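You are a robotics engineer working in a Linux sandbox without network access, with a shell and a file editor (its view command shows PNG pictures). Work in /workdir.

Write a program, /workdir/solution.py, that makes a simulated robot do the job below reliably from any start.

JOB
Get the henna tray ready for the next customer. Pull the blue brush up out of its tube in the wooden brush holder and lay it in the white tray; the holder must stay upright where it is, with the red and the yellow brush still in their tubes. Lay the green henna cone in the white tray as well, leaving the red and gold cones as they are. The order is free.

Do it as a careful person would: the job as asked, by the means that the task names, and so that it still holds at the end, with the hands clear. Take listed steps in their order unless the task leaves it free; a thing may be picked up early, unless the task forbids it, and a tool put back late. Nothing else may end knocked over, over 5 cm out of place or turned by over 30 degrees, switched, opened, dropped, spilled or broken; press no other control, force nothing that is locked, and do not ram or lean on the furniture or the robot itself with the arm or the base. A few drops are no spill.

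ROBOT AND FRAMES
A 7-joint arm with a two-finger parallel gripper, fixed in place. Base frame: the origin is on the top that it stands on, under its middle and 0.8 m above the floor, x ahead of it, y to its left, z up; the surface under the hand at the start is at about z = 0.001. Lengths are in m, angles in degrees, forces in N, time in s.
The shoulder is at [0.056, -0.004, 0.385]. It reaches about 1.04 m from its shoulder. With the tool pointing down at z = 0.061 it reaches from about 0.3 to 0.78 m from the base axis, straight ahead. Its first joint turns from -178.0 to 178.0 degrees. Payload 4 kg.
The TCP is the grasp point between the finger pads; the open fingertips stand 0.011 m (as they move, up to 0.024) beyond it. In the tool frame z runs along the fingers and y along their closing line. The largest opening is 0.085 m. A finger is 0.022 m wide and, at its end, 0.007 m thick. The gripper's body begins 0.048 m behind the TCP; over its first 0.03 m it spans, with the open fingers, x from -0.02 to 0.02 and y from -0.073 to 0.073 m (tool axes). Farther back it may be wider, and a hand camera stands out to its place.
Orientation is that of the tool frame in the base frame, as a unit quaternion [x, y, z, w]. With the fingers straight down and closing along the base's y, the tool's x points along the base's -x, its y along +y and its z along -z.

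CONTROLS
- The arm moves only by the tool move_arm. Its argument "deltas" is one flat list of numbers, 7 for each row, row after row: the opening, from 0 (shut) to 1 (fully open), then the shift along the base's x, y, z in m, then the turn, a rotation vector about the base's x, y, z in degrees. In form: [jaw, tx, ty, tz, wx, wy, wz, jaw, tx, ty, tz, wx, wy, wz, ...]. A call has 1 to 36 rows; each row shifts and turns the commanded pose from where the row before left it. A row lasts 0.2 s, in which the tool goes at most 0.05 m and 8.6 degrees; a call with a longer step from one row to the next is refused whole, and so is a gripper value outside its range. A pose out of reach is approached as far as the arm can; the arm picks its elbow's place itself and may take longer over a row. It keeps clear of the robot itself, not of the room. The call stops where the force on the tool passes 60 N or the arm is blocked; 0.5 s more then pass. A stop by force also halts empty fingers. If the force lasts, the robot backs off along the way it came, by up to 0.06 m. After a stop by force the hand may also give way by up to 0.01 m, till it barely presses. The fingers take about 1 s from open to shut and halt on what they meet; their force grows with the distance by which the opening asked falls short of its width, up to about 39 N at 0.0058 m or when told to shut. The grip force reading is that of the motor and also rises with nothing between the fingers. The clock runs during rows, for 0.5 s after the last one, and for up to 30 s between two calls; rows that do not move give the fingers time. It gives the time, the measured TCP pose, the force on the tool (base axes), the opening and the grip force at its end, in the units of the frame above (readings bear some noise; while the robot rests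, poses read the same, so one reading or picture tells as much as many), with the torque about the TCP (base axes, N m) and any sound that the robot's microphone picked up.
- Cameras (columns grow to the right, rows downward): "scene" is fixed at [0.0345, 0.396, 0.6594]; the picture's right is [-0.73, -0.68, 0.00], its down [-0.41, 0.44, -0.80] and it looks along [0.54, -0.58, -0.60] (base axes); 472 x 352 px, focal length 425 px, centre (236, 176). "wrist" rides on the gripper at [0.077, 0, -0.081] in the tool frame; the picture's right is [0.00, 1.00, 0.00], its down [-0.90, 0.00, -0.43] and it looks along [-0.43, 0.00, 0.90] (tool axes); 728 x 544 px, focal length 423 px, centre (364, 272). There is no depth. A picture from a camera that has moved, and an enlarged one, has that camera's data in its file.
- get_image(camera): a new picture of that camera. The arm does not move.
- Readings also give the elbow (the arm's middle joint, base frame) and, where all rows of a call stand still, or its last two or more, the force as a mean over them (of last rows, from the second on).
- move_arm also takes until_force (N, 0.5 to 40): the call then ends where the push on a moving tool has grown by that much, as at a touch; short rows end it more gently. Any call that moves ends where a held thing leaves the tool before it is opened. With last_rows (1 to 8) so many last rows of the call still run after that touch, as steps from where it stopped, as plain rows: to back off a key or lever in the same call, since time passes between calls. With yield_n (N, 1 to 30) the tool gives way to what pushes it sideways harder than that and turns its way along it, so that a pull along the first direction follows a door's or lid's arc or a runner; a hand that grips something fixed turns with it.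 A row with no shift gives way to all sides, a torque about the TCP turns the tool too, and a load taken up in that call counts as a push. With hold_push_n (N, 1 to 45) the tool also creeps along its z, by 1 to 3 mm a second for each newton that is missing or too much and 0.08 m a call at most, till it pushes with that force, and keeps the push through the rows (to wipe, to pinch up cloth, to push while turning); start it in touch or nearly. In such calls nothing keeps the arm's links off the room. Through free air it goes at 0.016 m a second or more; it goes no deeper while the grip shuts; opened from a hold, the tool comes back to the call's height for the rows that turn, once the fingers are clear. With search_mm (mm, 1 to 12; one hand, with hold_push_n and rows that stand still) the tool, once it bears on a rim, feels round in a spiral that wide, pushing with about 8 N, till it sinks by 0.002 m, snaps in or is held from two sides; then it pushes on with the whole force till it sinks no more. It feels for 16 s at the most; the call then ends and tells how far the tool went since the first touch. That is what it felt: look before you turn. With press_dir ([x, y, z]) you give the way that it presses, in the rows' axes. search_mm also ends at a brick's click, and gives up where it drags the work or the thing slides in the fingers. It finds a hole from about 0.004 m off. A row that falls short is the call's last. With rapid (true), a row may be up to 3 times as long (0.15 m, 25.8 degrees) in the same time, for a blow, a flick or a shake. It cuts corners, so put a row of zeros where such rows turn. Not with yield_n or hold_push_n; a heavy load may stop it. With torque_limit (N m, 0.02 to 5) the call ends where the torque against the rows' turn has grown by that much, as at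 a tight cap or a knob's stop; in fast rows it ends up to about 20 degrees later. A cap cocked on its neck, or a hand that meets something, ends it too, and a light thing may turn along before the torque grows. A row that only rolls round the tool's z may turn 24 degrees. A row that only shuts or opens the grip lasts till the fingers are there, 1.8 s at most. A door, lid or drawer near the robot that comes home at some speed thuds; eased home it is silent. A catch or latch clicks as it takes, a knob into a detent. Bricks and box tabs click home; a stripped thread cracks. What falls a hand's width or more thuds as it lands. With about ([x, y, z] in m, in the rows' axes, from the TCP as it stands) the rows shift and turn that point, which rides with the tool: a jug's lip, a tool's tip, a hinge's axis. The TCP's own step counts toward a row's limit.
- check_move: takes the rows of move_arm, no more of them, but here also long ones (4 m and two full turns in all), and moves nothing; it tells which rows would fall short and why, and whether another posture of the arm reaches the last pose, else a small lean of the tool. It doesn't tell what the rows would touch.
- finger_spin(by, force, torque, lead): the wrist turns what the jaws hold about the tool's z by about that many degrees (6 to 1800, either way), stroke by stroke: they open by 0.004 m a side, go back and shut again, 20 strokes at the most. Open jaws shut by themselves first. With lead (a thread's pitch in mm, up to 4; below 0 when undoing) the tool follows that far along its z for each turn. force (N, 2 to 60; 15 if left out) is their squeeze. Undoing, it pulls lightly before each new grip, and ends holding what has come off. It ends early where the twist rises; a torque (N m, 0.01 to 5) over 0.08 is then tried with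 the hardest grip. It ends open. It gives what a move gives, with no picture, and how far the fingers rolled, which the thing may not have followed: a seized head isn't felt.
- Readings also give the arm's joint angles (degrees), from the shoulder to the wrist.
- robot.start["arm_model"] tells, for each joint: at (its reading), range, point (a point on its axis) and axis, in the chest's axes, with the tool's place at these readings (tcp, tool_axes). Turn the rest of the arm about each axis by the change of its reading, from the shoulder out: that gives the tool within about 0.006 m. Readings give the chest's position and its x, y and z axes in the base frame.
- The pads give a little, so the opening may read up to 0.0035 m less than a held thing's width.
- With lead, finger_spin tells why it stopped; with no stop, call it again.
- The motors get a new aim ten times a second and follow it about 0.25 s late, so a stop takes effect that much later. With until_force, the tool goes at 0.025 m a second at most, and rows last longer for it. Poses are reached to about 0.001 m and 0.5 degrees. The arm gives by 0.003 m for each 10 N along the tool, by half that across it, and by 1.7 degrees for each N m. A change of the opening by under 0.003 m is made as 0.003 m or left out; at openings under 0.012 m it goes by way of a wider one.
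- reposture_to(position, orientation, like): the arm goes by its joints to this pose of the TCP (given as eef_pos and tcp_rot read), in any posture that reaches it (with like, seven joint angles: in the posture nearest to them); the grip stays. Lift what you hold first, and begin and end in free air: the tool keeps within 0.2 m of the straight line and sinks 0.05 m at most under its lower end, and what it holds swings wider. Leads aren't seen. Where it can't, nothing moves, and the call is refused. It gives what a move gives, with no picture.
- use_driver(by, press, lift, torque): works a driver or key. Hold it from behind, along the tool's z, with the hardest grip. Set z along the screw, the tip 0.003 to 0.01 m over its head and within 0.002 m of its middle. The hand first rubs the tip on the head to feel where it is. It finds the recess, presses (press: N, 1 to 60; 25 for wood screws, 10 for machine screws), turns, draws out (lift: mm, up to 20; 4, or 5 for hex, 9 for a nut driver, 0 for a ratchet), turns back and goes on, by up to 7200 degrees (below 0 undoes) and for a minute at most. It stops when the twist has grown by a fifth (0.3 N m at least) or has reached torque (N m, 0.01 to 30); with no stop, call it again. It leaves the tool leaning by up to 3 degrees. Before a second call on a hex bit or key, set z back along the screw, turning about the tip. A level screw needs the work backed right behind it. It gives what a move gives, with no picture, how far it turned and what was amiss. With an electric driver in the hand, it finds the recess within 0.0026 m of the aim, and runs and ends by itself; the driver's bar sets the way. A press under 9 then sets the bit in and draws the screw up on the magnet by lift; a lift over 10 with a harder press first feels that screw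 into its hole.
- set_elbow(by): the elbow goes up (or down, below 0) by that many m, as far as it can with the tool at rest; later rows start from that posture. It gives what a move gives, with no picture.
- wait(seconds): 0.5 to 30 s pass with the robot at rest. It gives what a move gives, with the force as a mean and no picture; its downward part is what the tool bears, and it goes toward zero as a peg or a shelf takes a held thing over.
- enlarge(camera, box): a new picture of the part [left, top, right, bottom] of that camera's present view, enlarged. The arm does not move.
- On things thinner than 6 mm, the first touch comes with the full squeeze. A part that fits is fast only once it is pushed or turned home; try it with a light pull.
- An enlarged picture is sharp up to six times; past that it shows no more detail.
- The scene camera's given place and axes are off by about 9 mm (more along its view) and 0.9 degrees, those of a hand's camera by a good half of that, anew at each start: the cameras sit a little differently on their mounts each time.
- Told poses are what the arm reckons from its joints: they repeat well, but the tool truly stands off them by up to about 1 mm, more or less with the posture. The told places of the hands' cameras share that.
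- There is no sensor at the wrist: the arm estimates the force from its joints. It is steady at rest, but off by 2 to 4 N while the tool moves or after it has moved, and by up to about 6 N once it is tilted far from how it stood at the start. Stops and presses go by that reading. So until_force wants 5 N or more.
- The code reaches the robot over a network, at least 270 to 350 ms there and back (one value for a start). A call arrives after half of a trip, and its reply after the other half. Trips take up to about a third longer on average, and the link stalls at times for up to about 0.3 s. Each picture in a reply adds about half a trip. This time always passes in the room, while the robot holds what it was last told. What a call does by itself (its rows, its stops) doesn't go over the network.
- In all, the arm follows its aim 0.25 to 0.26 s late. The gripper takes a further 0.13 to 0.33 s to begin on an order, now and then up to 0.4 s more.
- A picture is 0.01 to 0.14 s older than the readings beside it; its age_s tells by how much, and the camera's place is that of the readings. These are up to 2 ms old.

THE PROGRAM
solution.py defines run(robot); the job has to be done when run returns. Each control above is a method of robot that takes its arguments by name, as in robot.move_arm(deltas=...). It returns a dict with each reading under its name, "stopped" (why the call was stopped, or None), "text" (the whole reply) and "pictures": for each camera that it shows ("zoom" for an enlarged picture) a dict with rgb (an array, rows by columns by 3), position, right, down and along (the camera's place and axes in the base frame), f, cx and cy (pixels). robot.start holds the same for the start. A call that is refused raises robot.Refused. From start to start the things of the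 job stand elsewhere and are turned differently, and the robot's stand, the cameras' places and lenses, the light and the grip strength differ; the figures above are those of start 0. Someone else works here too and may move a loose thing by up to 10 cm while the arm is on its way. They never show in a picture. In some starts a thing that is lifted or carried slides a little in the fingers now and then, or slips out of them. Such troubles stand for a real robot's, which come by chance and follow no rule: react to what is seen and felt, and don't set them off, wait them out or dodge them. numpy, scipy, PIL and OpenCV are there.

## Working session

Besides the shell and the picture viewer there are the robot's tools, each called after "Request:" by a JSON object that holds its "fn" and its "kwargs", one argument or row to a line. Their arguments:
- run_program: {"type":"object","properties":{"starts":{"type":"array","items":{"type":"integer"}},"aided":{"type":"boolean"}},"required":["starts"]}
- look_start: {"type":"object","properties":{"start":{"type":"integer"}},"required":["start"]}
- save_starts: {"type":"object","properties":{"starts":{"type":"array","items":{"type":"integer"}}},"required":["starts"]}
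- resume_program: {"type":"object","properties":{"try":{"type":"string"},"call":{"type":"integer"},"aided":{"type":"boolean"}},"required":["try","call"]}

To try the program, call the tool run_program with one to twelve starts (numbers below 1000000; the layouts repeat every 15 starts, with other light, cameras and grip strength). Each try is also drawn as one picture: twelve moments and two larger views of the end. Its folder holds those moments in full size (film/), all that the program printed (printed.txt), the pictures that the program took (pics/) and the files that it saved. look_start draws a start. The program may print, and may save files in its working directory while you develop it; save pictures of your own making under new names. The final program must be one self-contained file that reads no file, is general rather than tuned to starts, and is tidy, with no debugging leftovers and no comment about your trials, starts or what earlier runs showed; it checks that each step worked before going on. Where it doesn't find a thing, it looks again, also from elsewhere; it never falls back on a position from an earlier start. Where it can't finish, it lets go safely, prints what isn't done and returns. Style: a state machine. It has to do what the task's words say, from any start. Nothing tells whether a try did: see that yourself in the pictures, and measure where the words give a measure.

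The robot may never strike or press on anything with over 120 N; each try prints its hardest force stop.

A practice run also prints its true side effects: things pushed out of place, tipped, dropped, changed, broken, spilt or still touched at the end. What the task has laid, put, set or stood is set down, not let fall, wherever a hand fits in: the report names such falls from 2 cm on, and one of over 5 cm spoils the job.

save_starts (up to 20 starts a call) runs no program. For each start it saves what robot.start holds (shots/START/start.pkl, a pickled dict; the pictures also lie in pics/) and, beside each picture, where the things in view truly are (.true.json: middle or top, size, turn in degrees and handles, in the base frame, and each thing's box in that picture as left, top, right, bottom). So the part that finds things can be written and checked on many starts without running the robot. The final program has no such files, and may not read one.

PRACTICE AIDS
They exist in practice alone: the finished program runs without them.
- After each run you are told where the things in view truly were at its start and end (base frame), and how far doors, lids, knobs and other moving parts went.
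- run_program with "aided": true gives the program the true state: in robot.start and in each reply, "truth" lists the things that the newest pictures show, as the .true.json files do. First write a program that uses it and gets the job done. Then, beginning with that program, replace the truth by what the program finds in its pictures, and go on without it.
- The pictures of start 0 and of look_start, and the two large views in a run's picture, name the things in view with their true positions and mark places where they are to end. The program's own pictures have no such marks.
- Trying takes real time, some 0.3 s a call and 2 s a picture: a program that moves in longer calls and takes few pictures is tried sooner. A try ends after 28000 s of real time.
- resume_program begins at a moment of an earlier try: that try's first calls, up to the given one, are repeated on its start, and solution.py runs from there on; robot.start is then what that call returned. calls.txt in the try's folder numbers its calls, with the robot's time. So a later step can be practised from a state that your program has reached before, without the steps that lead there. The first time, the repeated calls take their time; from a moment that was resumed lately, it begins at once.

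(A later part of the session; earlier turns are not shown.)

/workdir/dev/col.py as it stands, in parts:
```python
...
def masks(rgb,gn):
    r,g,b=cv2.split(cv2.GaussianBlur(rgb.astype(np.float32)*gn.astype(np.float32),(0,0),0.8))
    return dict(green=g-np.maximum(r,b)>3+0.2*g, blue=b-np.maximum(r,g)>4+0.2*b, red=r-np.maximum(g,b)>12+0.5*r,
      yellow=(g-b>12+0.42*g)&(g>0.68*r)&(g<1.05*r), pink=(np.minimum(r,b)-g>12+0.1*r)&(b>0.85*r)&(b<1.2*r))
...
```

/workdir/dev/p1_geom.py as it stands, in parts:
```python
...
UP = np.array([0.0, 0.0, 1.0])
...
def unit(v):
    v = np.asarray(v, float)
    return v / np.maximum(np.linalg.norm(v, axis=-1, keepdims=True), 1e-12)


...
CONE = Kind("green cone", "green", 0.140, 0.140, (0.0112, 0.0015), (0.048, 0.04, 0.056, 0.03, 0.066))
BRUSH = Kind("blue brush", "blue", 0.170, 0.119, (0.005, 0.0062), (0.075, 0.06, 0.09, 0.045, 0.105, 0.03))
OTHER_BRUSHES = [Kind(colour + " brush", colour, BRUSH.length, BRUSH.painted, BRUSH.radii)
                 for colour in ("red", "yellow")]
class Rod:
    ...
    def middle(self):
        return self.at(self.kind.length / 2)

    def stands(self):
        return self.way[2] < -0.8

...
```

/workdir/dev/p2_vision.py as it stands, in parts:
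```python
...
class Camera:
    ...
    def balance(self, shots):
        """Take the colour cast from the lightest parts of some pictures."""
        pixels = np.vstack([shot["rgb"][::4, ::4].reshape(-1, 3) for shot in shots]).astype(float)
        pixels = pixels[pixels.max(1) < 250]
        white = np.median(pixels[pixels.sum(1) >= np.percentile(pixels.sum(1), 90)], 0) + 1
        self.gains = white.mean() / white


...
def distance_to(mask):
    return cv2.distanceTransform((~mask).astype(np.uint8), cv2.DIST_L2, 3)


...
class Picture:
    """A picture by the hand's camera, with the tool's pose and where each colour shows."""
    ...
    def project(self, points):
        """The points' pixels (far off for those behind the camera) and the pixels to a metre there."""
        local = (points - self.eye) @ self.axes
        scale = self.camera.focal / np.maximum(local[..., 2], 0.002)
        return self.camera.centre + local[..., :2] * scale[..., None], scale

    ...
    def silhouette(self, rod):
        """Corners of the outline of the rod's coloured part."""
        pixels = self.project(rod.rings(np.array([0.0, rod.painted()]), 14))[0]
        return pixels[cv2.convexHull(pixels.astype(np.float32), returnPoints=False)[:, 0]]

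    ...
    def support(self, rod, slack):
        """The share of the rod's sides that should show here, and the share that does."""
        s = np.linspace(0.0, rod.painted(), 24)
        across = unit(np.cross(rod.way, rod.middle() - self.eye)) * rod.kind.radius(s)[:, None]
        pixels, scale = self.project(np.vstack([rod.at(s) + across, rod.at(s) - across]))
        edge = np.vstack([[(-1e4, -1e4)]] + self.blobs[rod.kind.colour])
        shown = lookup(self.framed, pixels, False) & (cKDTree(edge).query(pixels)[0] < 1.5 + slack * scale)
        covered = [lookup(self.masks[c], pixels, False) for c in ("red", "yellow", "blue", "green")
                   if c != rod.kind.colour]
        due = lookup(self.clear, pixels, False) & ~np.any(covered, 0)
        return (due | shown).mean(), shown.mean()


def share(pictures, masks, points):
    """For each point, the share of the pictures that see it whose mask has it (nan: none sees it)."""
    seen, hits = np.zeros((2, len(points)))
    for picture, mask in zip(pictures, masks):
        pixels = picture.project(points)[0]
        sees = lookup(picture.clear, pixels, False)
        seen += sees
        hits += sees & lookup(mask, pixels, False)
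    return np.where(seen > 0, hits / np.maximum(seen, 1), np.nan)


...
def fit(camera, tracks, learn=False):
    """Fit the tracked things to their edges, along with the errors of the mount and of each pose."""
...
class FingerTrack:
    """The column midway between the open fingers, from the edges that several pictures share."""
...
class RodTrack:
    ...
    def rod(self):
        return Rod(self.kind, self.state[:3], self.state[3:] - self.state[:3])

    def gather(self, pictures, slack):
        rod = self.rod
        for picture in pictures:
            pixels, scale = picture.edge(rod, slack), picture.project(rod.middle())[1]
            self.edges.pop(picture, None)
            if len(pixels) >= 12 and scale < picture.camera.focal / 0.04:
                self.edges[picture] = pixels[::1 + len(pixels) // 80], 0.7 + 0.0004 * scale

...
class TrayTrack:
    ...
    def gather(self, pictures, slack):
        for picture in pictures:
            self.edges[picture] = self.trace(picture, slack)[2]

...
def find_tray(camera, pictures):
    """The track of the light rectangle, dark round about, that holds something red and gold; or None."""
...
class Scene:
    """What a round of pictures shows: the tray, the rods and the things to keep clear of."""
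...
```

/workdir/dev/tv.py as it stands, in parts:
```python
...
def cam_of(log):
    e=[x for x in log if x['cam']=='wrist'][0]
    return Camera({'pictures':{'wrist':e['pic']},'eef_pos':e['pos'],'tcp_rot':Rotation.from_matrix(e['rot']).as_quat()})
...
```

View /workdir/dev/sheet.png

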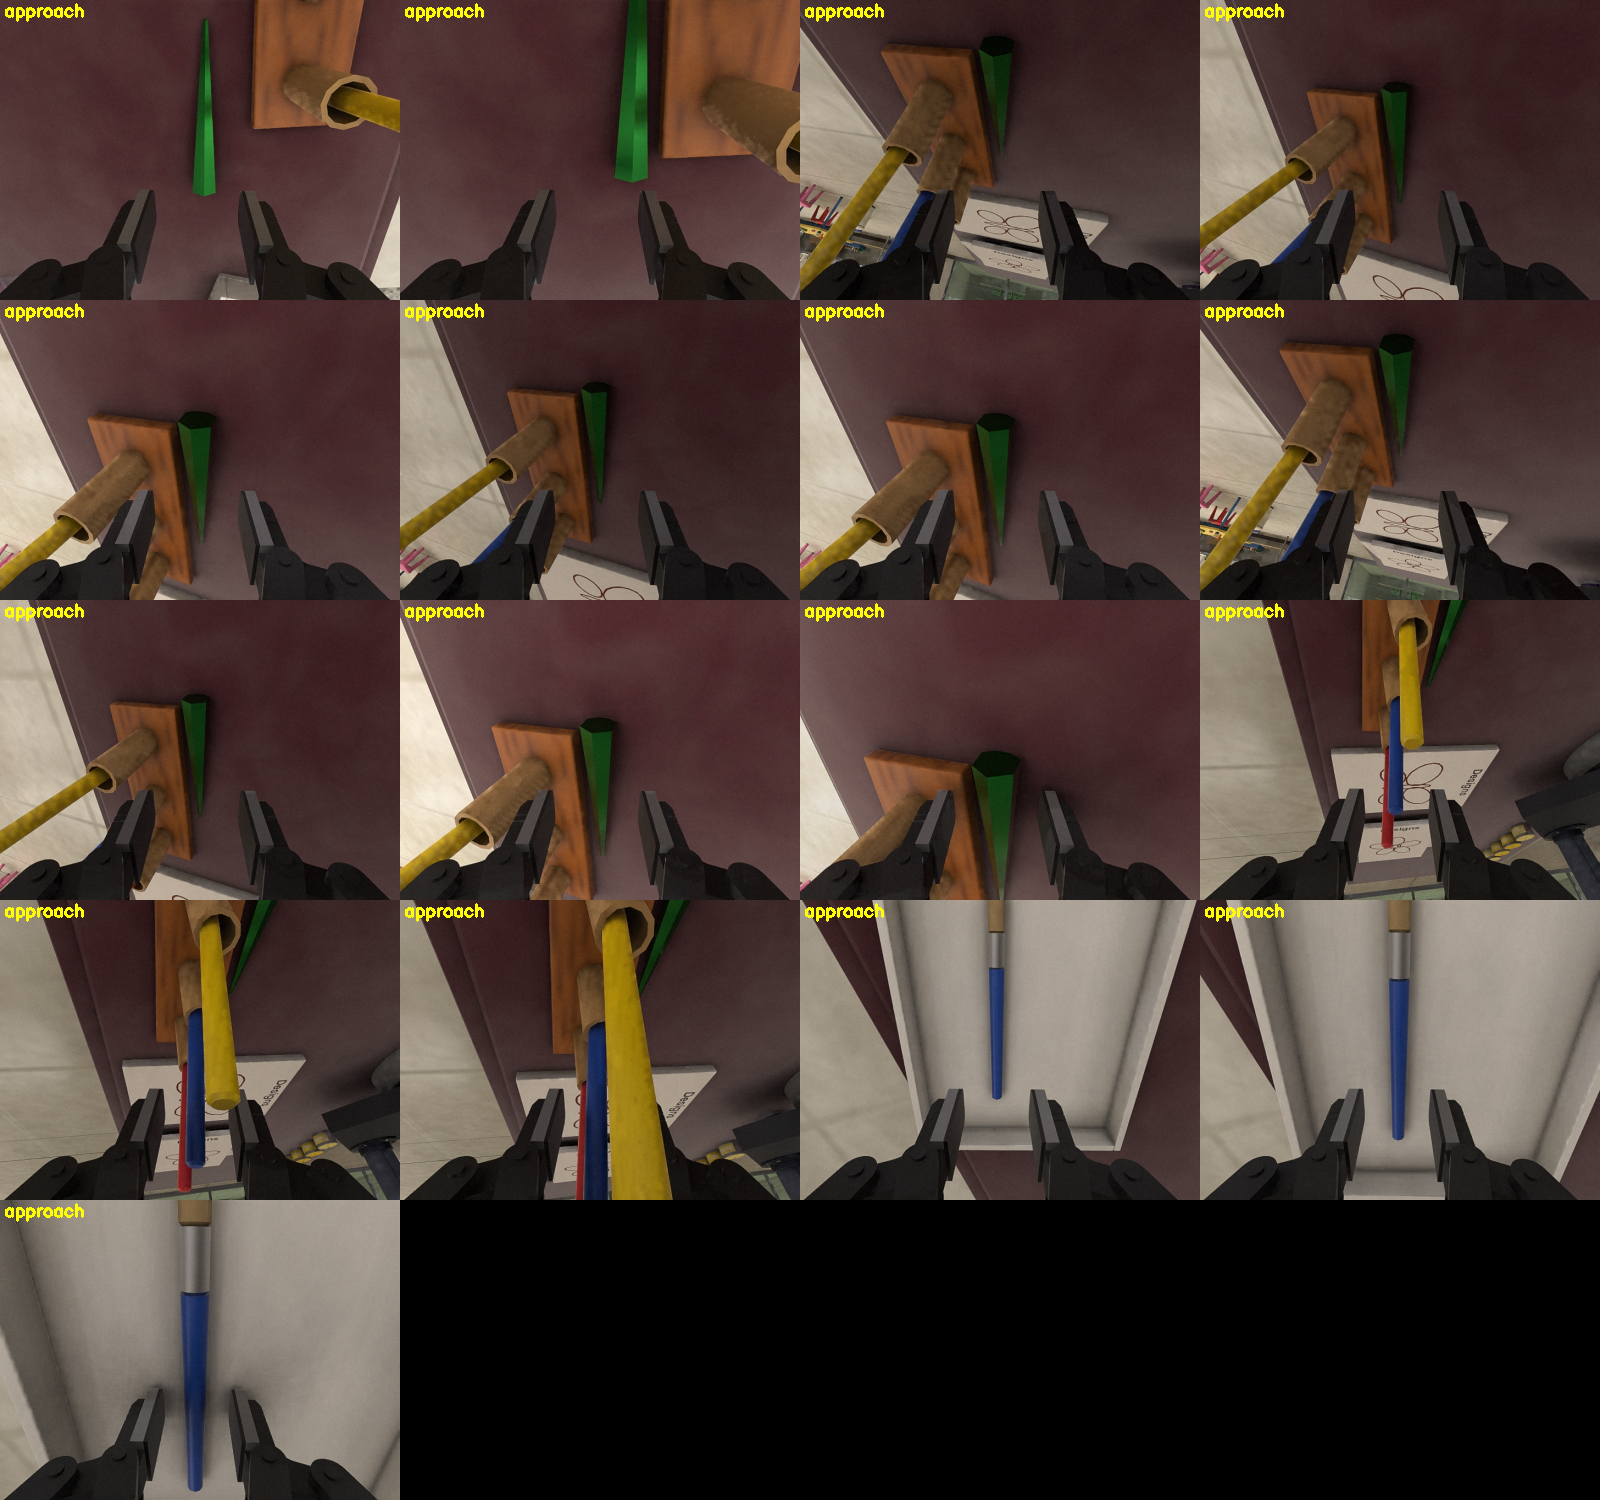

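```bash
cd /workdir; grep -v "^   repo\|cpu\|brush \[" runs/010_start11/dev.txt | cut -c1-140 | sed -n 1,75p; grep -n -A14 "STATE grasp" runs/010_start1/dev.txt | cut -c1-140 | head -24; python - <<'E'
import pickle,numpy as np,cv2
log=pickle.load(open('runs/010_start11/log.pkl','rb'))
ims=[]
for i,e in enumerate(log[:24]):
    if e['tag']=='survey': continue
    im=cv2.resize(e['pic']['rgb'][:,:,::-1],(400,300),interpolation=cv2.INTER_AREA); cv2.putText(im,f"{i} {e['tag']}",(4,16),0,0.55,(0,255,255),2); ims.append(im)
    print(i,[(t['centre'],t['yaw'],t['tilt']) for t in e['truth'] if t['name']=='henna cone'][:1])
ims=ims[:12]
while len(ims)%4: ims.append(0*ims[0])
cv2.imwrite('dev/sheet.png',np.vstack([np.hstack(ims[i:i+4]) for i in range(0,len(ims),4)]))
E
```

```text
STATE survey
   move t 1.3 [0.5302, -0.1168, 0.3605] F [0.2, -0.7, -2.2] w 0.085 0.0 [  14   30   46   82  -22   76 -147] None []
  pic 0 ['pictures', 'stopped', 'taken', 'text', 'truth']
  pic 1 
  pic 2 
  tray [ 0.7428 -0.1286 79.942 ] mount [-0.0025 -0.0002  0.0097  0.0038 -0.0002 -0.0001]
   green cone [ 0.5033  0.0377  0.0132  0.4604 -0.0951  0.0021]
STATE choose
  plan [ 0.4886 -0.0079  0.0258] cost 0.57 z [-0. -0. -1.] 0.044399999999999995
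STATE approach
   move t 27.1 [0.4508, 0.2099, 0.4637] F [0.0, -0.4, 0.3] w 0.0449 0.1 [ 11  10 -18  87   0  71  27] None []
   move t 31.5 [0.4889, -0.0073, 0.1155] F [-0.7, -2.1, -0.5] w 0.0449 0.1 [-10  42 -12 110  16  30  58] None []
  pic 3 
   move t 35.3 [0.4901, -0.0096, 0.0671] F [-1.0, -0.7, 0.3] w 0.0449 0.1 [ -8  48 -10 110  18  23  57] None []
  pic 4 
   move t 38.8 [0.4896, -0.0094, 0.0255] F [-1.3, -1.1, 0.3] w 0.0449 0.0 [ -6  54  -7 109  19  18  55] None []
  pic 5 
  TROUBLE the green cone is not where it was seen before
STATE back_off
   move t 42.3 [0.4896, -0.0094, 0.1161] F [-1.1, -0.5, -2.6] w 0.0449 0.1 [ -9  42 -12 110  17  30  57] None []
STATE survey
   move t 47.3 [0.5676, -0.1946, 0.4659] F [-0.2, 2.8, -0.3] w 0.0846 0.1 [-40  20 -17  76  -6  67  26] None []
  pic 6 
  pic 7 
  pic 8 
  tray [ 0.7421 -0.1284 79.8737] mount [-0.0025 -0.0002  0.0097  0.0038 -0.0002 -0.0001]
   green cone [ 0.503   0.0364  0.0132  0.4599 -0.0963  0.002 ]
STATE choose
  plan [ 0.4882 -0.0091  0.0258] cost 0.57 z [-0. -0. -1.] 0.044399999999999995
STATE approach
   move t 61.4 [0.451, 0.2101, 0.4635] F [-0.8, -1.3, -1.6] w 0.0449 0.1 [ 12  10 -16  87  -1  71  28] None []
   move t 65.8 [0.4882, -0.008, 0.1154] F [-1.5, -1.4, -0.4] w 0.0449 0.1 [ -9  42 -12 110  16  30  59] None []
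  pic 9 
   move t 69.4 [0.4895, -0.0102, 0.0667] F [1.1, -2.1, -0.3] w 0.0449 0.0 [ -8  48  -9 110  18  23  57] None []
  pic 10 
   move t 73.0 [0.4898, -0.0104, 0.0261] F [-0.6, -0.9, 0.1] w 0.0449 0.2 [ -7  54  -7 109  19  18  56] None []
  pic 11 
  TROUBLE the green cone is not where it was seen before
STATE back_off
   move t 76.4 [0.489, -0.0101, 0.1162] F [-1.1, -1.2, -0.9] w 0.0449 0.1 [-10  42 -12 110  17  30  58] None []
STATE survey
   move t 81.5 [0.5675, -0.1941, 0.4657] F [-1.5, 1.1, -1.4] w 0.0846 0.0 [-40  20 -17  76  -6  66  25] None []
  pic 12 
  pic 13 
  pic 14 
  tray [ 0.7423 -0.1286 79.8669] mount [-0.0025 -0.0002  0.0097  0.0038 -0.0002 -0.0001]
   green cone [ 0.5033  0.0371  0.0128  0.4602 -0.0957  0.0019]
STATE choose
  plan [ 0.4885 -0.0085  0.0258] cost 0.57 z [-0. -0. -1.] 0.044399999999999995
STATE approach
   move t 96.3 [0.4507, 0.2102, 0.4637] F [0.0, -1.2, -0.3] w 0.0449 0.0 [ 11  10 -18  87   0  71  27] None []
   move t 101.5 [0.4894, -0.0085, 0.1161] F [-1.4, -0.3, -0.3] w 0.0449 0.1 [-10  42 -12 110  16  30  58] None []
  pic 15 
   move t 105.9 [0.4888, -0.0085, 0.0668] F [-0.7, -2.3, 0.3] w 0.0449 0.0 [ -8  48 -10 110  18  23  57] None []
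  pic 16 
   move t 109.4 [0.4888, -0.0098, 0.0249] F [0.3, -0.8, -0.3] w 0.0449 0.0 [ -6  54  -7 109  19  18  56] None []
  pic 17 
STATE grasp
   move t 112.5 [0.4891, -0.0098, 0.0251] F [-0.3, -0.3, 0.3] w 0.0179 22.2 [ -6  54  -7 109  19  18  56] None []
  load s 0.048 ang -85.7 [ 0.5044  0.0356  0.0123  0.4614 -0.0972  0.0019]
STATE lift
   move t 115.9 [0.4894, -0.0098, 0.0849] F [-0.5, -2.1, -3.1] w 0.0179 21.9 [ -9  46 -11 110  18  26  57] None []
  pic 18 
  load s 0.044 ang -93.7 [ 0.5036  0.0318  0.0657  0.4604 -0.101   0.0748]
STATE carry
   move t 123.0 [0.715, -0.0697, 0.1123] F [0.8, -0.1, -1.1] w 0.0179 21.4 [-14  65 -11  53   3  62  87] None []
  pic 19 
  plan [ 0.7158 -0.0693  0.0324] cost 0.35 z [ 0.0238  0.1315 -0.991 ] 0.044399999999999995
  load s 0.047 ang -85.7 [ 0.7246 -0.021   0.1033  0.6998 -0.1556  0.0738]
STATE carry
   move t 127.9 [0.7151, -0.0701, 0.1126] F [-1.2, -1.5, -2.5] w 0.0175 21.9 [-7 64 -1 53  1 62 85] None []
  pic 20 
  plan [ 0.7155 -0.071   0.0332] cost 0.13 z [-0.0013 -0.0054 -1.    ] 0.044399999999999995
  load s 0.048 ang -91.7 [ 0.7242 -0.0229  0.0919  0.6995 -0.1607  0.0962]
STATE lower
203:STATE grasp
204-   move t 253.9 [0.4704, 0.2363, 0.1454] F [-2.6, 0.8, 1.1] w 0.0112 42.3 [ 16  54  -6  79 -13  68 -52] None []
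205-  load s 0.045 ang 24.9 [0.469  0.2421 0.1804 0.4556 0.2265 0.0117]
206-  cpu 0.0
207-STATE lift
208-   move t 258.4 [0.4743, 0.2419, 0.2337] F [0.0, 0.6, -0.9] w 0.0099 43.0 [ 16  47  -6  74 -13  79 -55] None []
209-  pic 35 
210-   move t 260.6 [0.4741, 0.2422, 0.2733] F [-1.0, -1.0, -0.1] w 0.0099 42.6 [ 16  44  -6  72 -14  84 -56] None []
211-  load s 0.005 ang 26.9 [0.4694 0.2444 0.2686 0.4609 0.2247 0.0999]
212-  cpu 0.3
213-STATE carry
214-   repo t 263.8 [0.4739, 0.2426, 0.4741] F [0.0, 0.6, -1.9] w 0.0099 43.3 [ 16  39  -8  44 -14 116 -67] None []
215-   repo t 267.8 [0.7407, -0.0087, 0.2164] F [-0.5, -1.4, -1.3] w 0.0 34.3 [ 20  56  15  63  26  57 -91] the held thing left the tool; th
216-  TROUBLE the blue brush slipped out of the fingers
217-  plan [ 0.743  -0.0098  0.0338] cost 1.59 z [ 0.2542 -0.5217 -0.8144] 0.0344
--
249:STATE grasp
250-   move t 310.4 [0.7698, -0.0622, 0.0314] F [-0.1, -0.2, 0.0] w 0.0112 43.0 [ -3  82  10  28 -10  71 -55] None []
251-  load s 0.060 ang 90.6 [ 0.7436 -0.0086  0.0106  0.8197 -0.1606  0.0126]
252-  cpu 0.0
253-STATE lift
254-   move t 313.8 [0.7703, -0.0627, 0.0918] F [-2.1, 0.6, 0.3] w 0.0112 42.4 [ -3  77  10  28 -10  76 -55] None []
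255-  pic 42 
256-  load s 0.062 ang 90.6 [ 0.7432 -0.0074  0.0709  0.8193 -0.1594  0.0732]
3 [([0.484, -0.029, 0.01], -18.0, 0)]
4 [([0.484, -0.029, 0.01], -18.0, 0)]
5 [([0.484, -0.029, 0.01], -18.0, 0)]
9 [([0.484, -0.029, 0.01], -18.0, 0)]
10 [([0.484, -0.029, 0.01], -18.0, 0)]
11 [([0.484, -0.029, 0.01], -18.0, 0)]
15 [([0.484, -0.029, 0.01], -18.0, 0)]
16 [([0.484, -0.029, 0.01], -18.0, 0)]
17 [([0.484, -0.029, 0.01], -18.0, 0)]
18 [([0.484, -0.028, 0.07], -18.0, 0)]
19 [([0.712, -0.087, 0.095], -11.0, 9)]
20 [([0.711, -0.09, 0.098], -11.0, 12)]
21 [([0.712, -0.09, 0.02], -11.0, 12)]
```

View /workdir/dev/sheet.png

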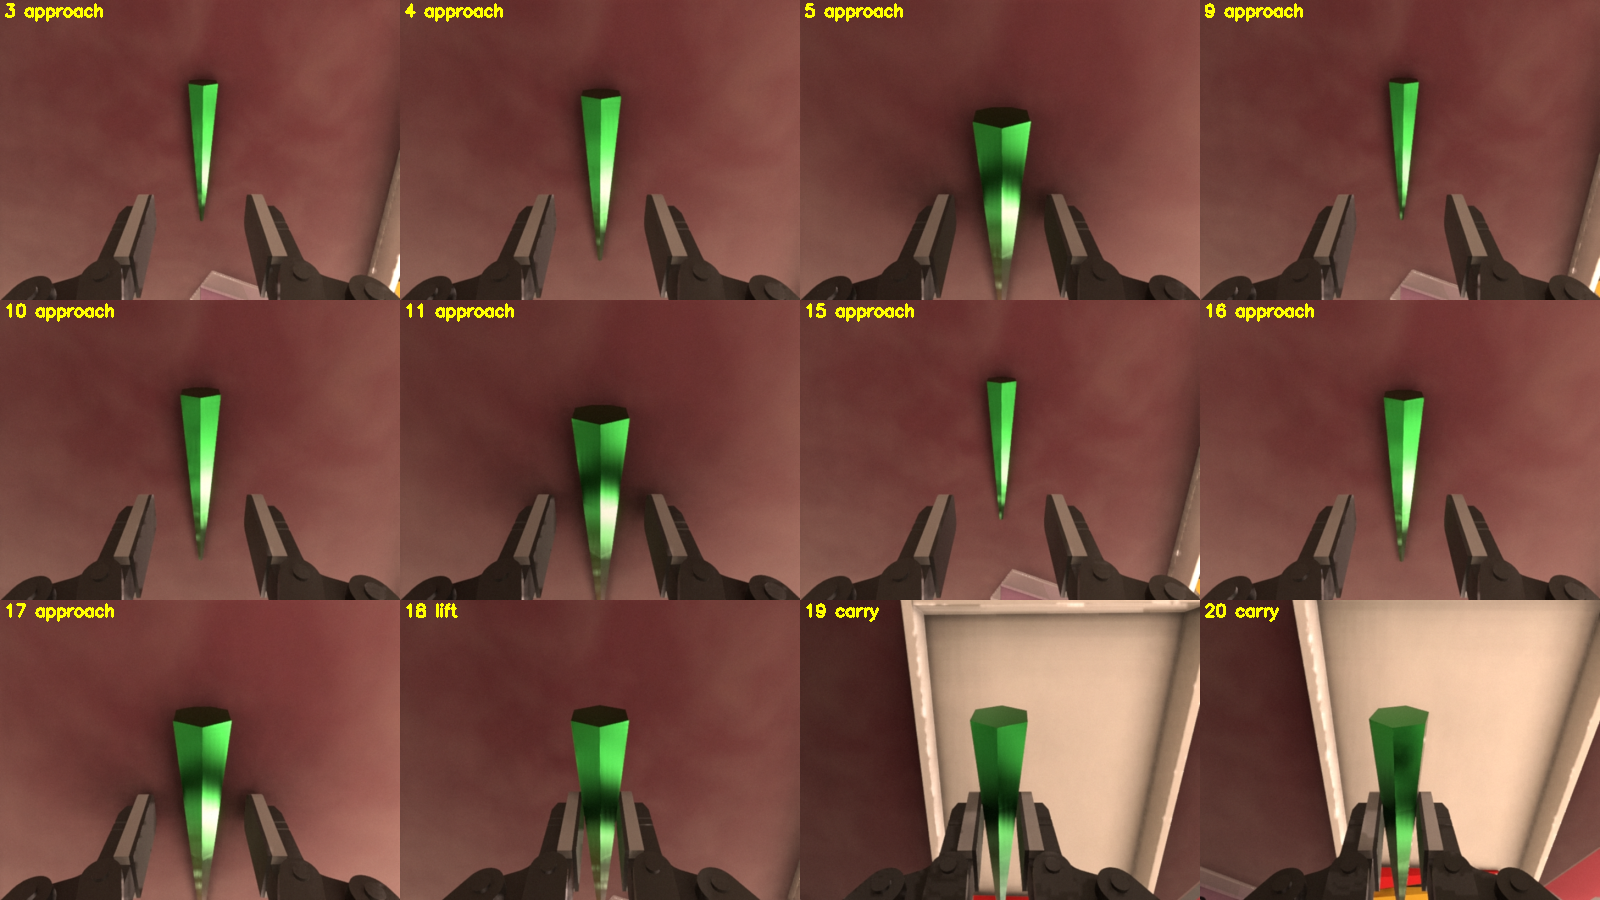

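```bash
cd /workdir; python - <<'E'
import pickle,numpy as np,cv2
log=pickle.load(open('runs/010_start1/log.pkl','rb'))
for i in range(33,45):
    e=log[i]; print(i,e['tag'],e['pos'],[(t['centre'],t['yaw'],t['tilt'],t['foot_top_z']) for t in e['truth'] if t['name']=='blue dye brush'][:1])
E
sed -n '/load s 0.005/,$p' runs/010_start1/dev.txt | grep -v "cpu\|pic" | cut -c1-150 | head -60; ls runs/010_start1/film | head -20; grep -n "slid\|slip\|left the" runs/00[678]*/printed.txt runs/00[678]*/out.txt runs/00[678]*/calls.txt 2>/dev/null | cut -c1-260 | head
```

```text
33 approach [0.4834 0.23   0.1741] [([0.46, 0.234, 0.097], -45.0, 7, [0.012, 0.182])]
34 approach [0.4703 0.2362 0.1452] [([0.46, 0.234, 0.097], -45.0, 7, [0.012, 0.182])]
35 lift [0.4743 0.2419 0.2337] [([0.458, 0.239, 0.14], -46.0, 7, [0.055, 0.225])]
36 survey [ 0.5678 -0.1944  0.466 ] [([0.78, -0.084, 0.011], 29.0, 91, [0.003, 0.02])]
37 survey [0.5156 0.0134 0.48  ] [([0.78, -0.084, 0.011], 29.0, 91, [0.003, 0.02])]
38 survey [0.4513 0.2106 0.4634] [([0.78, -0.084, 0.011], 29.0, 91, [0.003, 0.02])]
39 approach [ 0.7689 -0.0626  0.1218] [([0.78, -0.084, 0.011], 29.0, 91, [0.003, 0.02])]
40 approach [ 0.7712 -0.0621  0.0731] [([0.78, -0.084, 0.011], 29.0, 91, [0.003, 0.02])]
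41 approach [ 0.7696 -0.0623  0.0314] [([0.78, -0.084, 0.011], 29.0, 91, [0.003, 0.02])]
42 lift [ 0.7703 -0.0627  0.0918] [([0.779, -0.084, 0.071], 29.0, 91, [0.063, 0.08])]
43 carry [ 0.7165 -0.0784  0.111 ] [([0.731, -0.097, 0.091], 43.0, 90, [0.083, 0.099])]
44 lower [ 0.7161 -0.0796  0.0317] [([0.73, -0.099, 0.012], 42.0, 90, [0.004, 0.019])]
  load s 0.005 ang 26.9 [0.4694 0.2444 0.2686 0.4609 0.2247 0.0999]
STATE carry
   repo t 263.8 [0.4739, 0.2426, 0.4741] F [0.0, 0.6, -1.9] w 0.0099 43.3 [ 16  39  -8  44 -14 116 -67] None []
   repo t 267.8 [0.7407, -0.0087, 0.2164] F [-0.5, -1.4, -1.3] w 0.0 34.3 [ 20  56  15  63  26  57 -91] the held thing left the tool; the commanded po
  TROUBLE the blue brush slipped out of the fingers
  plan [ 0.743  -0.0098  0.0338] cost 1.59 z [ 0.2542 -0.5217 -0.8144] 0.0344
STATE back_off
   move t 269.6 [0.7407, -0.008, 0.2667] F [-1.9, -1.8, -1.8] w 0.0 34.4 [ 20  53  14  60  25  62 -87] None []
STATE survey
   repo t 276.4 [0.5677, -0.1943, 0.4662] F [-0.5, -1.4, -0.6] w 0.0 34.6 [-39  20 -16  76  -7  66  26] None []
   move t 278.8 [0.5678, -0.1944, 0.466] F [-0.5, -1.4, -0.7] w 0.0848 0.1 [-39  20 -16  76  -7  66  26] None []
   repo t 281.3 [0.5156, 0.0134, 0.48] F [-1.2, -0.8, -0.1] w 0.0848 0.0 [-21  12 -19  82  -8  75  40] None []
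   repo t 284.3 [0.4513, 0.2106, 0.4634] F [-0.3, -1.6, 0.4] w 0.0848 0.1 [ 12  10 -17  87   0  71  27] None []
  tray [  0.7742  -0.125  116.8934] mount [ 0.0007  0.0028  0.0056  0.0024 -0.0086 -0.002 ]
   green cone [0.4944 0.1141 0.012  0.4008 0.2176 0.0013]
   blue brush [ 0.7419 -0.009   0.0113  0.8187 -0.1606  0.0124]
   red brush [0.427  0.279  0.1781 0.3939 0.3048 0.0133]
   yellow brush [0.5142 0.1962 0.1779 0.4993 0.1791 0.0094]
STATE choose
  plan [ 0.769  -0.0625  0.032 ] cost 1.44 z [ 0. -0. -1.] 0.0344
STATE approach
   move t 293.5 [0.4513, 0.2106, 0.4634] F [-0.5, -1.4, 0.0] w 0.0349 0.0 [ 12  10 -17  87   0  71  28] None []
   repo t 298.7 [0.7688, -0.0626, 0.182] F [-0.3, 0.1, -0.3] w 0.0349 0.1 [ -3  71  10  24 -10  85 -56] None []
   move t 300.5 [0.7689, -0.0626, 0.1218] F [-1.9, 0.2, 0.8] w 0.0349 0.1 [ -3  74  10  28 -10  78 -55] None []
   move t 304.3 [0.7712, -0.0621, 0.0731] F [0.0, -0.9, -0.2] w 0.0349 0.0 [ -3  78  10  29 -10  73 -55] None []
   move t 307.6 [0.7696, -0.0623, 0.0314] F [-1.1, -0.1, 0.5] w 0.0349 0.1 [ -3  81  10  29 -10  70 -55] None []
STATE grasp
   move t 310.4 [0.7698, -0.0622, 0.0314] F [-0.1, -0.2, 0.0] w 0.0112 43.0 [ -3  82  10  28 -10  71 -55] None []
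  load s 0.060 ang 90.6 [ 0.7436 -0.0086  0.0106  0.8197 -0.1606  0.0126]
STATE lift
   move t 313.8 [0.7703, -0.0627, 0.0918] F [-2.1, 0.6, 0.3] w 0.0112 42.4 [ -3  77  10  28 -10  76 -55] None []
  load s 0.062 ang 90.6 [ 0.7432 -0.0074  0.0709  0.8193 -0.1594  0.0732]
STATE carry
   repo t 317.2 [0.7163, -0.0789, 0.172] F [0.2, -1.3, 0.4] w 0.0112 42.9 [ -3  61  10  50  -9  70 -36] None []
   move t 319.0 [0.7165, -0.0784, 0.111] F [-1.2, 1.1, 0.5] w 0.0112 43.0 [ -3  65  10  52 -10  64 -36] None []
  plan [ 0.7164 -0.0788  0.0317] cost 0.13 z [-0.0023  0.0025 -1.    ] 0.0344
  load s 0.062 ang 90.6 [ 0.6758 -0.0319  0.0905  0.7893 -0.1585  0.0917]
STATE lower
   move t 324.9 [0.7161, -0.0796, 0.0317] F [-1.2, -1.6, 1.0] w 0.0112 42.9 [ -4  72   9  51 -10  58 -36] None []
  load s 0.062 ang 90.6 [ 0.6753 -0.0332  0.0114  0.7887 -0.1598  0.012 ]
STATE release
   move t 327.3 [0.7162, -0.0795, 0.0322] F [-1.0, -1.7, 1.2] w 0.0256 0.1 [ -4  72   9  51 -10  58 -36] None []
   move t 329.3 [0.7162, -0.0799, 0.1033] F [-1.2, 0.1, -0.8] w 0.0256 0.0 [ -3  66  10  52 -10  64 -36] None []
STATE survey
   repo t 333.5 [0.5678, -0.1941, 0.4655] F [0.6, 0.2, -1.0] w 0.0256 0.1 [-39  19 -16  77  -7  66  26] None []
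   move t 335.9 [0.568, -0.1942, 0.4654] F [1.1, 0.5, -1.1] w 0.0853 0.1 [-39  19 -16  77  -7  66  26] None []
   repo t 338.1 [0.5153, 0.0134, 0.4799] F [-1.1, -1.2, -0.4] w 0.0853 0.0 [-22  12 -19  82  -8  75  39] None []
   repo t 341.2 [0.451, 0.2109, 0.4634] F [-0.3, 0.4, -1.0] w 0.0853 0.1 [ 11  10 -18  88   0  71  27] None []
  tray [  0.774   -0.1249 116.8465] mount [ 0.0007  0.0028  0.0056  0.0024 -0.0086 -0.002 ]
   green cone [0.4939 0.1144 0.0121 0.4004 0.218  0.0013]
   blue brush [ 0.6729 -0.0375  0.0114  0.7866 -0.1639  0.0125]
   red brush [0.4268 0.2789 0.1776 0.3933 0.3052 0.013 ]
   yellow brush [0.5142 0.1962 0.1779 0.4988 0.1801 0.0093]
STATE choose
  plan [ 0.7164 -0.0788  0.0317] cost 0.13 z [-0.0023  0.0025 -1.    ] 0.0344
STATE report
00_0s.png
01_27s.png
02_47s.png
03_68s.png
04_92s.png
05_112s.png
06_138s.png
07_165s.png
08_209s.png
09_251s.png
10_300s.png
11_342s.png
runs/006_start1/printed.txt:17:swing [ 16.  40.  12. 104. -19.  42. -40.] t 42.8 [0.4892, 0.0878, 0.1474] F [-0.5, -1.7, -0.7] w 0.0 35.0 [15.9, 39.9, 12.0, 104.2, -19.1, 41.7, -40.6] the held thing left the tool; the commanded pose is now the measured one {}
runs/006_start1/printed.txt:29:stopped: the held thing left the tool; the commanded pose is now the measured one
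runs/006_start10/printed.txt:13:glide t 36.7 [0.3991, 0.2462, 0.0511] F [-0.2, -0.5, -0.5] w 0.0 19.7 [25.5, 51.2, -0.8, 109.6, -30.2, 25.8, -47.7] stopped in row 3: the held thing left the tool; the commanded pose is now the measured one {"joints allow a turn
runs/006_start10/printed.txt:26:stopped in row 3: the held thing left the tool; the commanded pose is now the measured one
runs/006_start11/printed.txt:13:glide t 42.9 [0.4921, -0.0012, 0.0769] F [-1.1, -1.4, -2.1] w 0.0 16.7 [16.8, 48.7, 19.7, 107.7, -19.0, 29.3, -94.2] stopped in row 6: the held thing left the tool; the commanded pose is now the measured one {"joints allow a tur
runs/006_start11/printed.txt:27:stopped in row 6: the held thing left the tool; the commanded pose is now the measured one
runs/006_start12/printed.txt:13:glide t 34.7 [0.3574, 0.0213, 0.053] F [0.5, -1.5, -0.2] w 0.0 14.9 [7.4, 48.5, -6.9, 124.5, 37.5, 22.5, 0.6] stopped in row 4: the held thing left the tool; the commanded pose is now the measured one {"joints allow a turn about
runs/006_start12/printed.txt:26:stopped in row 4: the held thing left the tool; the commanded pose is now the measured one
runs/006_start2/printed.txt:17:swing [-12.  67.   3.  36.  -4.  77.  60.] t 45.7 [0.7403, -0.1407, 0.1703] F [0.7, 0.4, -2.5] w 0.0 33.4 [-11.7, 66.5, 2.0, 36.9, -2.8, 76.2, 60.0] the held thing left the tool; the commanded pose is now the measured one {}
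runs/006_start2/printed.txt:29:stopped: the held thing left the tool; the commanded pose is now the measured one
```

View /workdir/runs/010_start1/film.png

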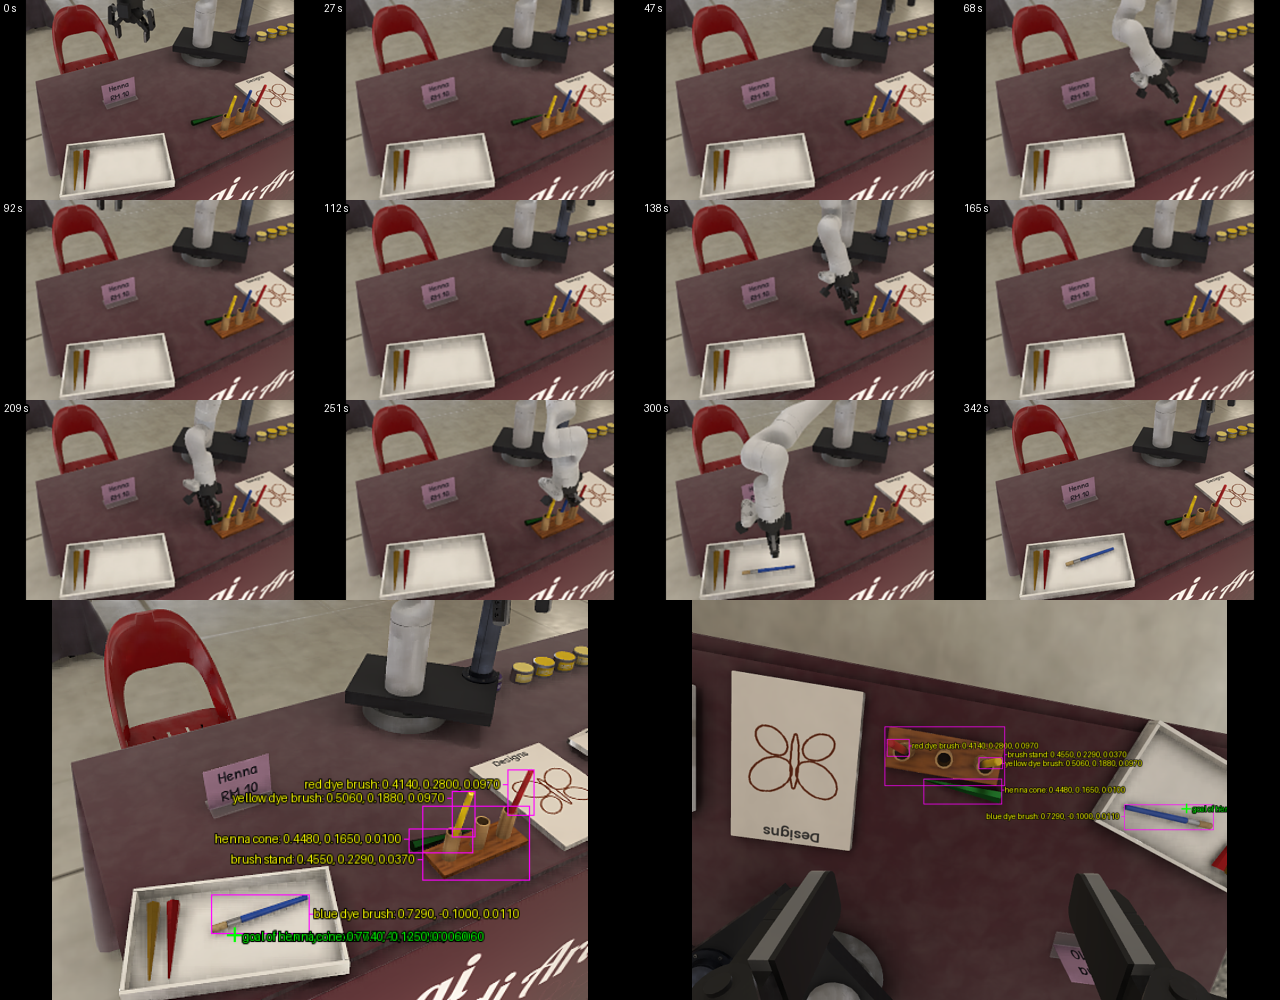

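```bash
cd /workdir; python - <<'E'
p=open('dev/p2_vision.py').read()
p=p.replace('''        return (due | shown).mean(), shown.mean()
''','''        return (due | shown).mean(), shown.mean()

    def overlap(self, rod, slack):
        """The share of the rod's silhouette that has its colour, and the share of those patches beyond it."""
        inside = np.zeros(self.grey.shape, np.uint8)
        cv2.fillConvexPoly(inside, self.silhouette(rod).clip(-1e4, 1e4).astype(np.int32), 1)
        inside, mask = inside > 0, self.masks[rod.kind.colour]
        labels = cv2.connectedComponents(mask.astype(np.uint8))[1]
        patches = np.isin(labels, labels[inside & mask])
        beyond = patches & self.clear & (distance_to(inside) > slack * self.project(rod.middle())[1])
        due = inside & (mask | self.clear & ~self.masks["red"] & ~self.masks["yellow"])
        return (inside & mask).sum() / max(due.sum(), 1), beyond.sum() / max(patches.sum(), 1)
''')
open('dev/p2_vision.py','w').write(p)
E
cat > dev/ta.py <<'E'
exec(open('dev/tv.py').read().split("if __name__")[0])
from multiprocessing import Pool
def one(f):
    out=[f]; log=pickle.load(open(f,'rb')); cam=cam_of(log); sc=None; i=0
    while i<len(log):
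        e=log[i]
        if e['tag']=='survey':
            S=[]
            while i<len(log) and log[i]['tag']=='survey': S.append(log[i]); i+=1
            if i>=len(log) or log[i]['tag']!='approach': continue
            if sc is None: cam.balance([e['pic'] for e in S]); fit(cam,[FingerTrack(cam,[e['pic'] for e in S])],True)
            P=[Picture(cam,e['pic'],0.085) for e in S]; sc=Scene(cam,P,find_tray(cam,P),(CONE,BRUSH,*OTHER_BRUSHES),sc is None); continue
        if e['tag']=='approach':
            k=CONE if e['w']>0.04 else BRUSH; tr=sc.tracks[k]; p=Picture(cam,e['pic'],e['w'])
            ts=[t for t in e['truth'] if t['name']==('henna cone' if k is CONE else 'blue dye brush')]
            t=min(ts,key=lambda t:np.linalg.norm(t['centre']-tr.rod.middle()))
            def er():
                d=tr.rod.middle()-t['centre']; side=unit(np.cross(tr.rod.way,UP)) if not tr.rod.stands() else e['rot'][:,1]
                return np.array([d@tr.rod.way,d@side,d[2]])*1000
            e0=er(); ov=p.overlap(tr.rod,0.005); tr.gather([p],0.008); fit(cam,[tr]); su=p.support(tr.rod,0.002)
            out.append('  %2d %-5s fill %.2f beyond %.2f | support %.2f | %s -> %s  after %.2f %.2f'%(i,k.colour,*ov,su[1]/su[0],e0,er(),*p.overlap(tr.rod,0.003)))
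        i+=1
    return '\n'.join(out)
with Pool(4) as pool:
    for o in pool.map(one,sys.argv[1:]): print(o)
E
nproc; OMP_NUM_THREADS=1 python dev/ta.py runs/009*/log.pkl runs/010*/log.pkl
```

```text
2
runs/009_start15/log.pkl
   3 green fill 0.85 beyond 0.00 | support 0.96 | [-0.2 -1.2 -2.8] -> [-0.6 -0.6 -3.5]  after 0.86 0.00
   4 green fill 0.81 beyond 0.00 | support 0.79 | [-0.6 -0.6 -3.5] -> [-0.3 -0.6 -3.4]  after 0.81 0.00
   5 green fill 0.83 beyond 0.00 | support 0.74 | [-0.3 -0.6 -3.4] -> [ 0.8 -0.6 -3.3]  after 0.89 0.00
  12 blue  fill 0.81 beyond 0.00 | support 1.00 | [ 0.2 -2.2  0.1] -> [ 0.1 -0.6 -0. ]  after 0.93 0.00
  13 blue  fill 0.92 beyond 0.00 | support 1.00 | [ 0.1 -0.6 -0. ] -> [-0.3 -0.8  0.4]  after 0.92 0.00
  14 blue  fill 0.90 beyond 0.00 | support 1.00 | [-0.3 -0.8  0.4] -> [-0.2 -0.6  0.3]  after 0.94 0.00
runs/009_start19/log.pkl
   3 green fill 0.86 beyond 0.00 | support 1.00 | [ 1.4 -1.  -3. ] -> [ 1.5  0.4 -3. ]  after 0.96 0.00
   4 green fill 0.93 beyond 0.00 | support 1.00 | [ 1.5  0.4 -3. ] -> [ 1.3  0.4 -3.1]  after 0.94 0.00
   5 green fill 0.84 beyond 0.00 | support 0.89 | [ 1.3  0.4 -3.1] -> [ 1.   0.3 -3.4]  after 0.84 0.00
  12 blue  fill 0.74 beyond 0.00 | support 0.95 | [-0.  -2.9  0.5] -> [ 0.7 -0.5 -0.6]  after 0.89 0.00
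  13 blue  fill 0.90 beyond 0.00 | support 1.00 | [ 0.7 -0.5 -0.6] -> [ 1.  -0.2 -1. ]  after 0.94 0.00
  14 blue  fill 0.88 beyond 0.00 | support 1.00 | [ 1.  -0.2 -1. ] -> [ 1.2  0.  -1.1]  after 0.88 0.00
runs/010_start0/log.pkl
   3 green fill 0.84 beyond 0.00 | support 0.96 | [-0.9 -0.1 -3.4] -> [-1.2  0.4 -3.9]  after 0.85 0.00
   4 green fill 0.83 beyond 0.00 | support 0.92 | [-1.2  0.4 -3.9] -> [-0.1  0.6 -4. ]  after 0.86 0.00
   5 green fill 0.83 beyond 0.00 | support 1.00 | [-0.1  0.6 -4. ] -> [ 0.1  0.6 -4.2]  after 0.88 0.00
  12 blue  fill 0.88 beyond 0.00 | support 1.00 | [ 1.1  2.1 -0.7] -> [ 1.7  1.3 -1.4]  after 0.88 0.00
  13 blue  fill 0.87 beyond 0.00 | support 1.00 | [ 1.7  1.3 -1.4] -> [ 1.6  1.1 -1.3]  after 0.87 0.00
  14 blue  fill 1.00 beyond 0.00 | support 1.00 | [ 1.6  1.2 -1.3] -> [ 1.5  1.1 -1.3]  after 1.00 0.00
runs/010_start1/log.pkl
   3 green fill 0.58 beyond 0.02 | support 1.00 | [ 0.8 -1.1 -3. ] -> [ 3.3  3.  -3.5]  after 0.95 0.00
   4 green fill 0.00 beyond 0.00 | support 0.15 | [-45.2 -17.5  -3.5] -> [-44.8 -15.   -3.5]  after 0.01 0.93
   8 green fill 0.68 beyond 0.00 | support 0.56 | [ 1.3  0.3 -2.8] -> [ 3.9  2.4 -3.5]  after 0.74 0.00
  12 green fill 0.68 beyond 0.00 | support 0.90 | [ 1.8  0.3 -2.5] -> [-0.6  1.9 -3.7]  after 0.70 0.00
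  13 green fill 0.74 beyond 0.00 | support 0.62 | [-0.6  1.9 -3.7] -> [ 2.3  3.  -4.2]  after 0.79 0.00
  17 green fill 0.64 beyond 0.00 | support 0.90 | [ 0.4 -0.4 -3.1] -> [-0.9  1.9 -3.7]  after 0.70 0.00
  18 green fill 0.72 beyond 0.00 | support 0.62 | [-0.9  1.9 -3.7] -> [ 2.2  3.1 -4.2]  after 0.78 0.00
  22 green fill 0.75 beyond 0.00 | support 0.60 | [ 1.9  0.3 -2.6] -> [ 2.7  1.8 -3.7]  after 0.77 0.00
  26 green fill 0.68 beyond 0.00 | support 0.92 | [ 0.6 -0.2 -3.1] -> [-0.   1.7 -3.6]  after 0.73 0.00
  27 green fill 0.67 beyond 0.00 | support 0.83 | [-0.   1.7 -3.6] -> [-1.4  1.8 -4. ]  after 0.67 0.00
  28 green fill 0.64 beyond 0.00 | support 0.48 | [-1.4  1.8 -4. ] -> [ 2.3  2.7 -4.9]  after 0.72 0.00
  32 blue  fill 0.87 beyond 0.00 | support 1.00 | [ 1.2 -0.1 -1.2] -> [ 0.9 -1.4 -1.1]  after 0.90 0.00
  33 blue  fill 0.90 beyond 0.00 | support 1.00 | [ 0.9 -1.4 -1.1] -> [ 0.7 -1.7 -0.9]  after 0.92 0.00
  34 blue  fill 0.91 beyond 0.00 | support 1.00 | [ 0.7 -1.7 -0.9] -> [ 0.8 -1.8 -1. ]  after 0.94 0.00
  39 blue  fill 0.87 beyond 0.00 | support 1.00 | [ 0.8 -0.   0.9] -> [ 1.1 -1.3  0.7]  after 0.95 0.00
  40 blue  fill 0.90 beyond 0.00 | support 1.00 | [ 1.1 -1.3  0.7] -> [ 1.1 -1.3  0.6]  after 0.95 0.00
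  41 blue  fill 0.88 beyond 0.00 | support 1.00 | [ 1.1 -1.3  0.6] -> [ 1.3 -1.2  0.6]  after 0.94 0.00
runs/010_start11/log.pkl
   3 green fill 0.78 beyond 0.00 | support 0.90 | [ 0.6  2.1 -2.4] -> [ 1.6  0.5 -2.8]  after 0.86 0.00
   4 green fill 0.77 beyond 0.00 | support 0.75 | [ 1.6  0.5 -2.8] -> [ 1.9  0.2 -2.7]  after 0.78 0.00
   5 green fill 0.71 beyond 0.00 | support 0.62 | [ 1.9  0.2 -2.7] -> [ 2.1  0.1 -2.9]  after 0.73 0.00
   9 green fill 0.79 beyond 0.00 | support 0.90 | [ 1.8  2.1 -2.4] -> [ 2.   0.5 -2.8]  after 0.86 0.00
  10 green fill 0.78 beyond 0.00 | support 0.77 | [ 2.   0.5 -2.8] -> [ 2.1  0.3 -2.8]  after 0.78 0.00
  11 green fill 0.73 beyond 0.00 | support 0.67 | [ 2.1  0.3 -2.8] -> [ 2.3  0.3 -3. ]  after 0.75 0.00
  15 green fill 0.79 beyond 0.00 | support 0.92 | [ 1.2  2.  -2.6] -> [ 1.9  0.4 -2.9]  after 0.87 0.00
  16 green fill 0.77 beyond 0.00 | support 0.79 | [ 1.9  0.4 -2.9] -> [ 2.   0.5 -2.8]  after 0.80 0.00
  17 green fill 0.71 beyond 0.00 | support 0.71 | [ 2.   0.5 -2.8] -> [ 2.2  0.4 -2.9]  after 0.73 0.00
  25 blue  fill 0.65 beyond 0.00 | support 1.00 | [-1.5 -3.5  2. ] -> [ 0.2 -0.5 -0.2]  after 0.85 0.00
  26 blue  fill 0.90 beyond 0.00 | support 1.00 | [ 0.2 -0.5 -0.2] -> [ 0.5 -0.4 -0.4]  after 0.91 0.00
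  27 blue  fill 0.86 beyond 0.00 | support 1.00 | [ 0.5 -0.4 -0.4] -> [ 0.7 -0.1 -0.6]  after 0.89 0.00
runs/010_start2/log.pkl
   3 green fill 0.78 beyond 0.00 | support 0.96 | [-1.  -3.  -2.9] -> [ 0.2 -0.8 -3.4]  after 0.94 0.00
   4 green fill 0.94 beyond 0.00 | support 0.98 | [ 0.2 -0.8 -3.4] -> [ 0.3 -0.6 -3.5]  after 0.95 0.00
   5 green fill 0.94 beyond 0.00 | support 0.96 | [ 0.3 -0.6 -3.5] -> [ 0.3 -0.7 -3.5]  after 0.94 0.00
  12 blue  fill 0.74 beyond 0.00 | support 1.00 | [ 1.5  4.7 -0.8] -> [ 1.1  1.6 -0.8]  after 0.95 0.00
  13 blue  fill 0.92 beyond 0.00 | support 1.00 | [ 1.1  1.6 -0.8] -> [ 0.9  1.4 -0.7]  after 0.94 0.00
  14 blue  fill 0.92 beyond 0.00 | support 1.00 | [ 0.9  1.4 -0.7] -> [ 0.9  1.3 -0.8]  after 0.95 0.00
runs/010_start5/log.pkl
   3 green fill 0.88 beyond 0.00 | support 0.96 | [-0.1 -0.2 -3.6] -> [-0.7 -0.7 -4.1]  after 0.89 0.00
   4 green fill 0.88 beyond 0.00 | support 0.96 | [-0.7 -0.7 -4.1] -> [-1.  -0.7 -4.4]  after 0.89 0.00
   5 green fill 0.86 beyond 0.00 | support 0.95 | [-1.  -0.7 -4.4] -> [-1.1 -0.8 -4.5]  after 0.89 0.00
  12 blue  fill 0.73 beyond 0.00 | support 0.83 | [ 0.3 -0.4 -0.3] -> [ 1.6  0.4 -1.4]  after 0.86 0.00
  13 blue  fill 0.80 beyond 0.00 | support 1.00 | [ 1.6  0.4 -1.4] -> [ 1.5  0.4 -1.4]  after 0.88 0.00
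  14 blue  fill 0.00 beyond 0.00 | support nan | [ 1.5  0.4 -1.4] -> [ 1.5  0.4 -1.4]  after 0.00 0.00
runs/010_start7/log.pkl
   3 green fill 0.77 beyond 0.00 | support 0.96 | [-3.   1.5 -2.6] -> [ 0.2 -0.4 -3.7]  after 0.95 0.00
   4 green fill 0.92 beyond 0.00 | support 0.96 | [ 0.2 -0.4 -3.7] -> [ 0.5 -0.2 -3.8]  after 0.93 0.00
   5 green fill 0.92 beyond 0.00 | support 1.00 | [ 0.5 -0.2 -3.8] -> [ 0.4 -0.3 -3.9]  after 0.96 0.00
  12 blue  fill 0.51 beyond 0.00 | support 0.93 | [ 0.9 -4.3 -0.2] -> [ 2.5 -1.2 -2.3]  after 0.83 0.00
  13 blue  fill 0.74 beyond 0.00 | support 0.94 | [ 2.5 -1.2 -2.3] -> [ 2.8 -0.8 -2.7]  after 0.77 0.00
  14 blue  fill 1.00 beyond 0.00 | support 1.00 | [ 2.8 -0.8 -2.7] -> [ 2.8 -0.8 -2.7]  after 1.00 0.00/workdir/dev/ta.py:21: RuntimeWarning: invalid value encountered in scalar divide
  out.append('  %2d %-5s fill %.2f beyond %.2f | support %.2f | %s -> %s  after %.2f %.2f'%(i,k.colour,*ov,su[1]/su[0],e0,er(),*p.overlap(tr.rod,0.003)))
```

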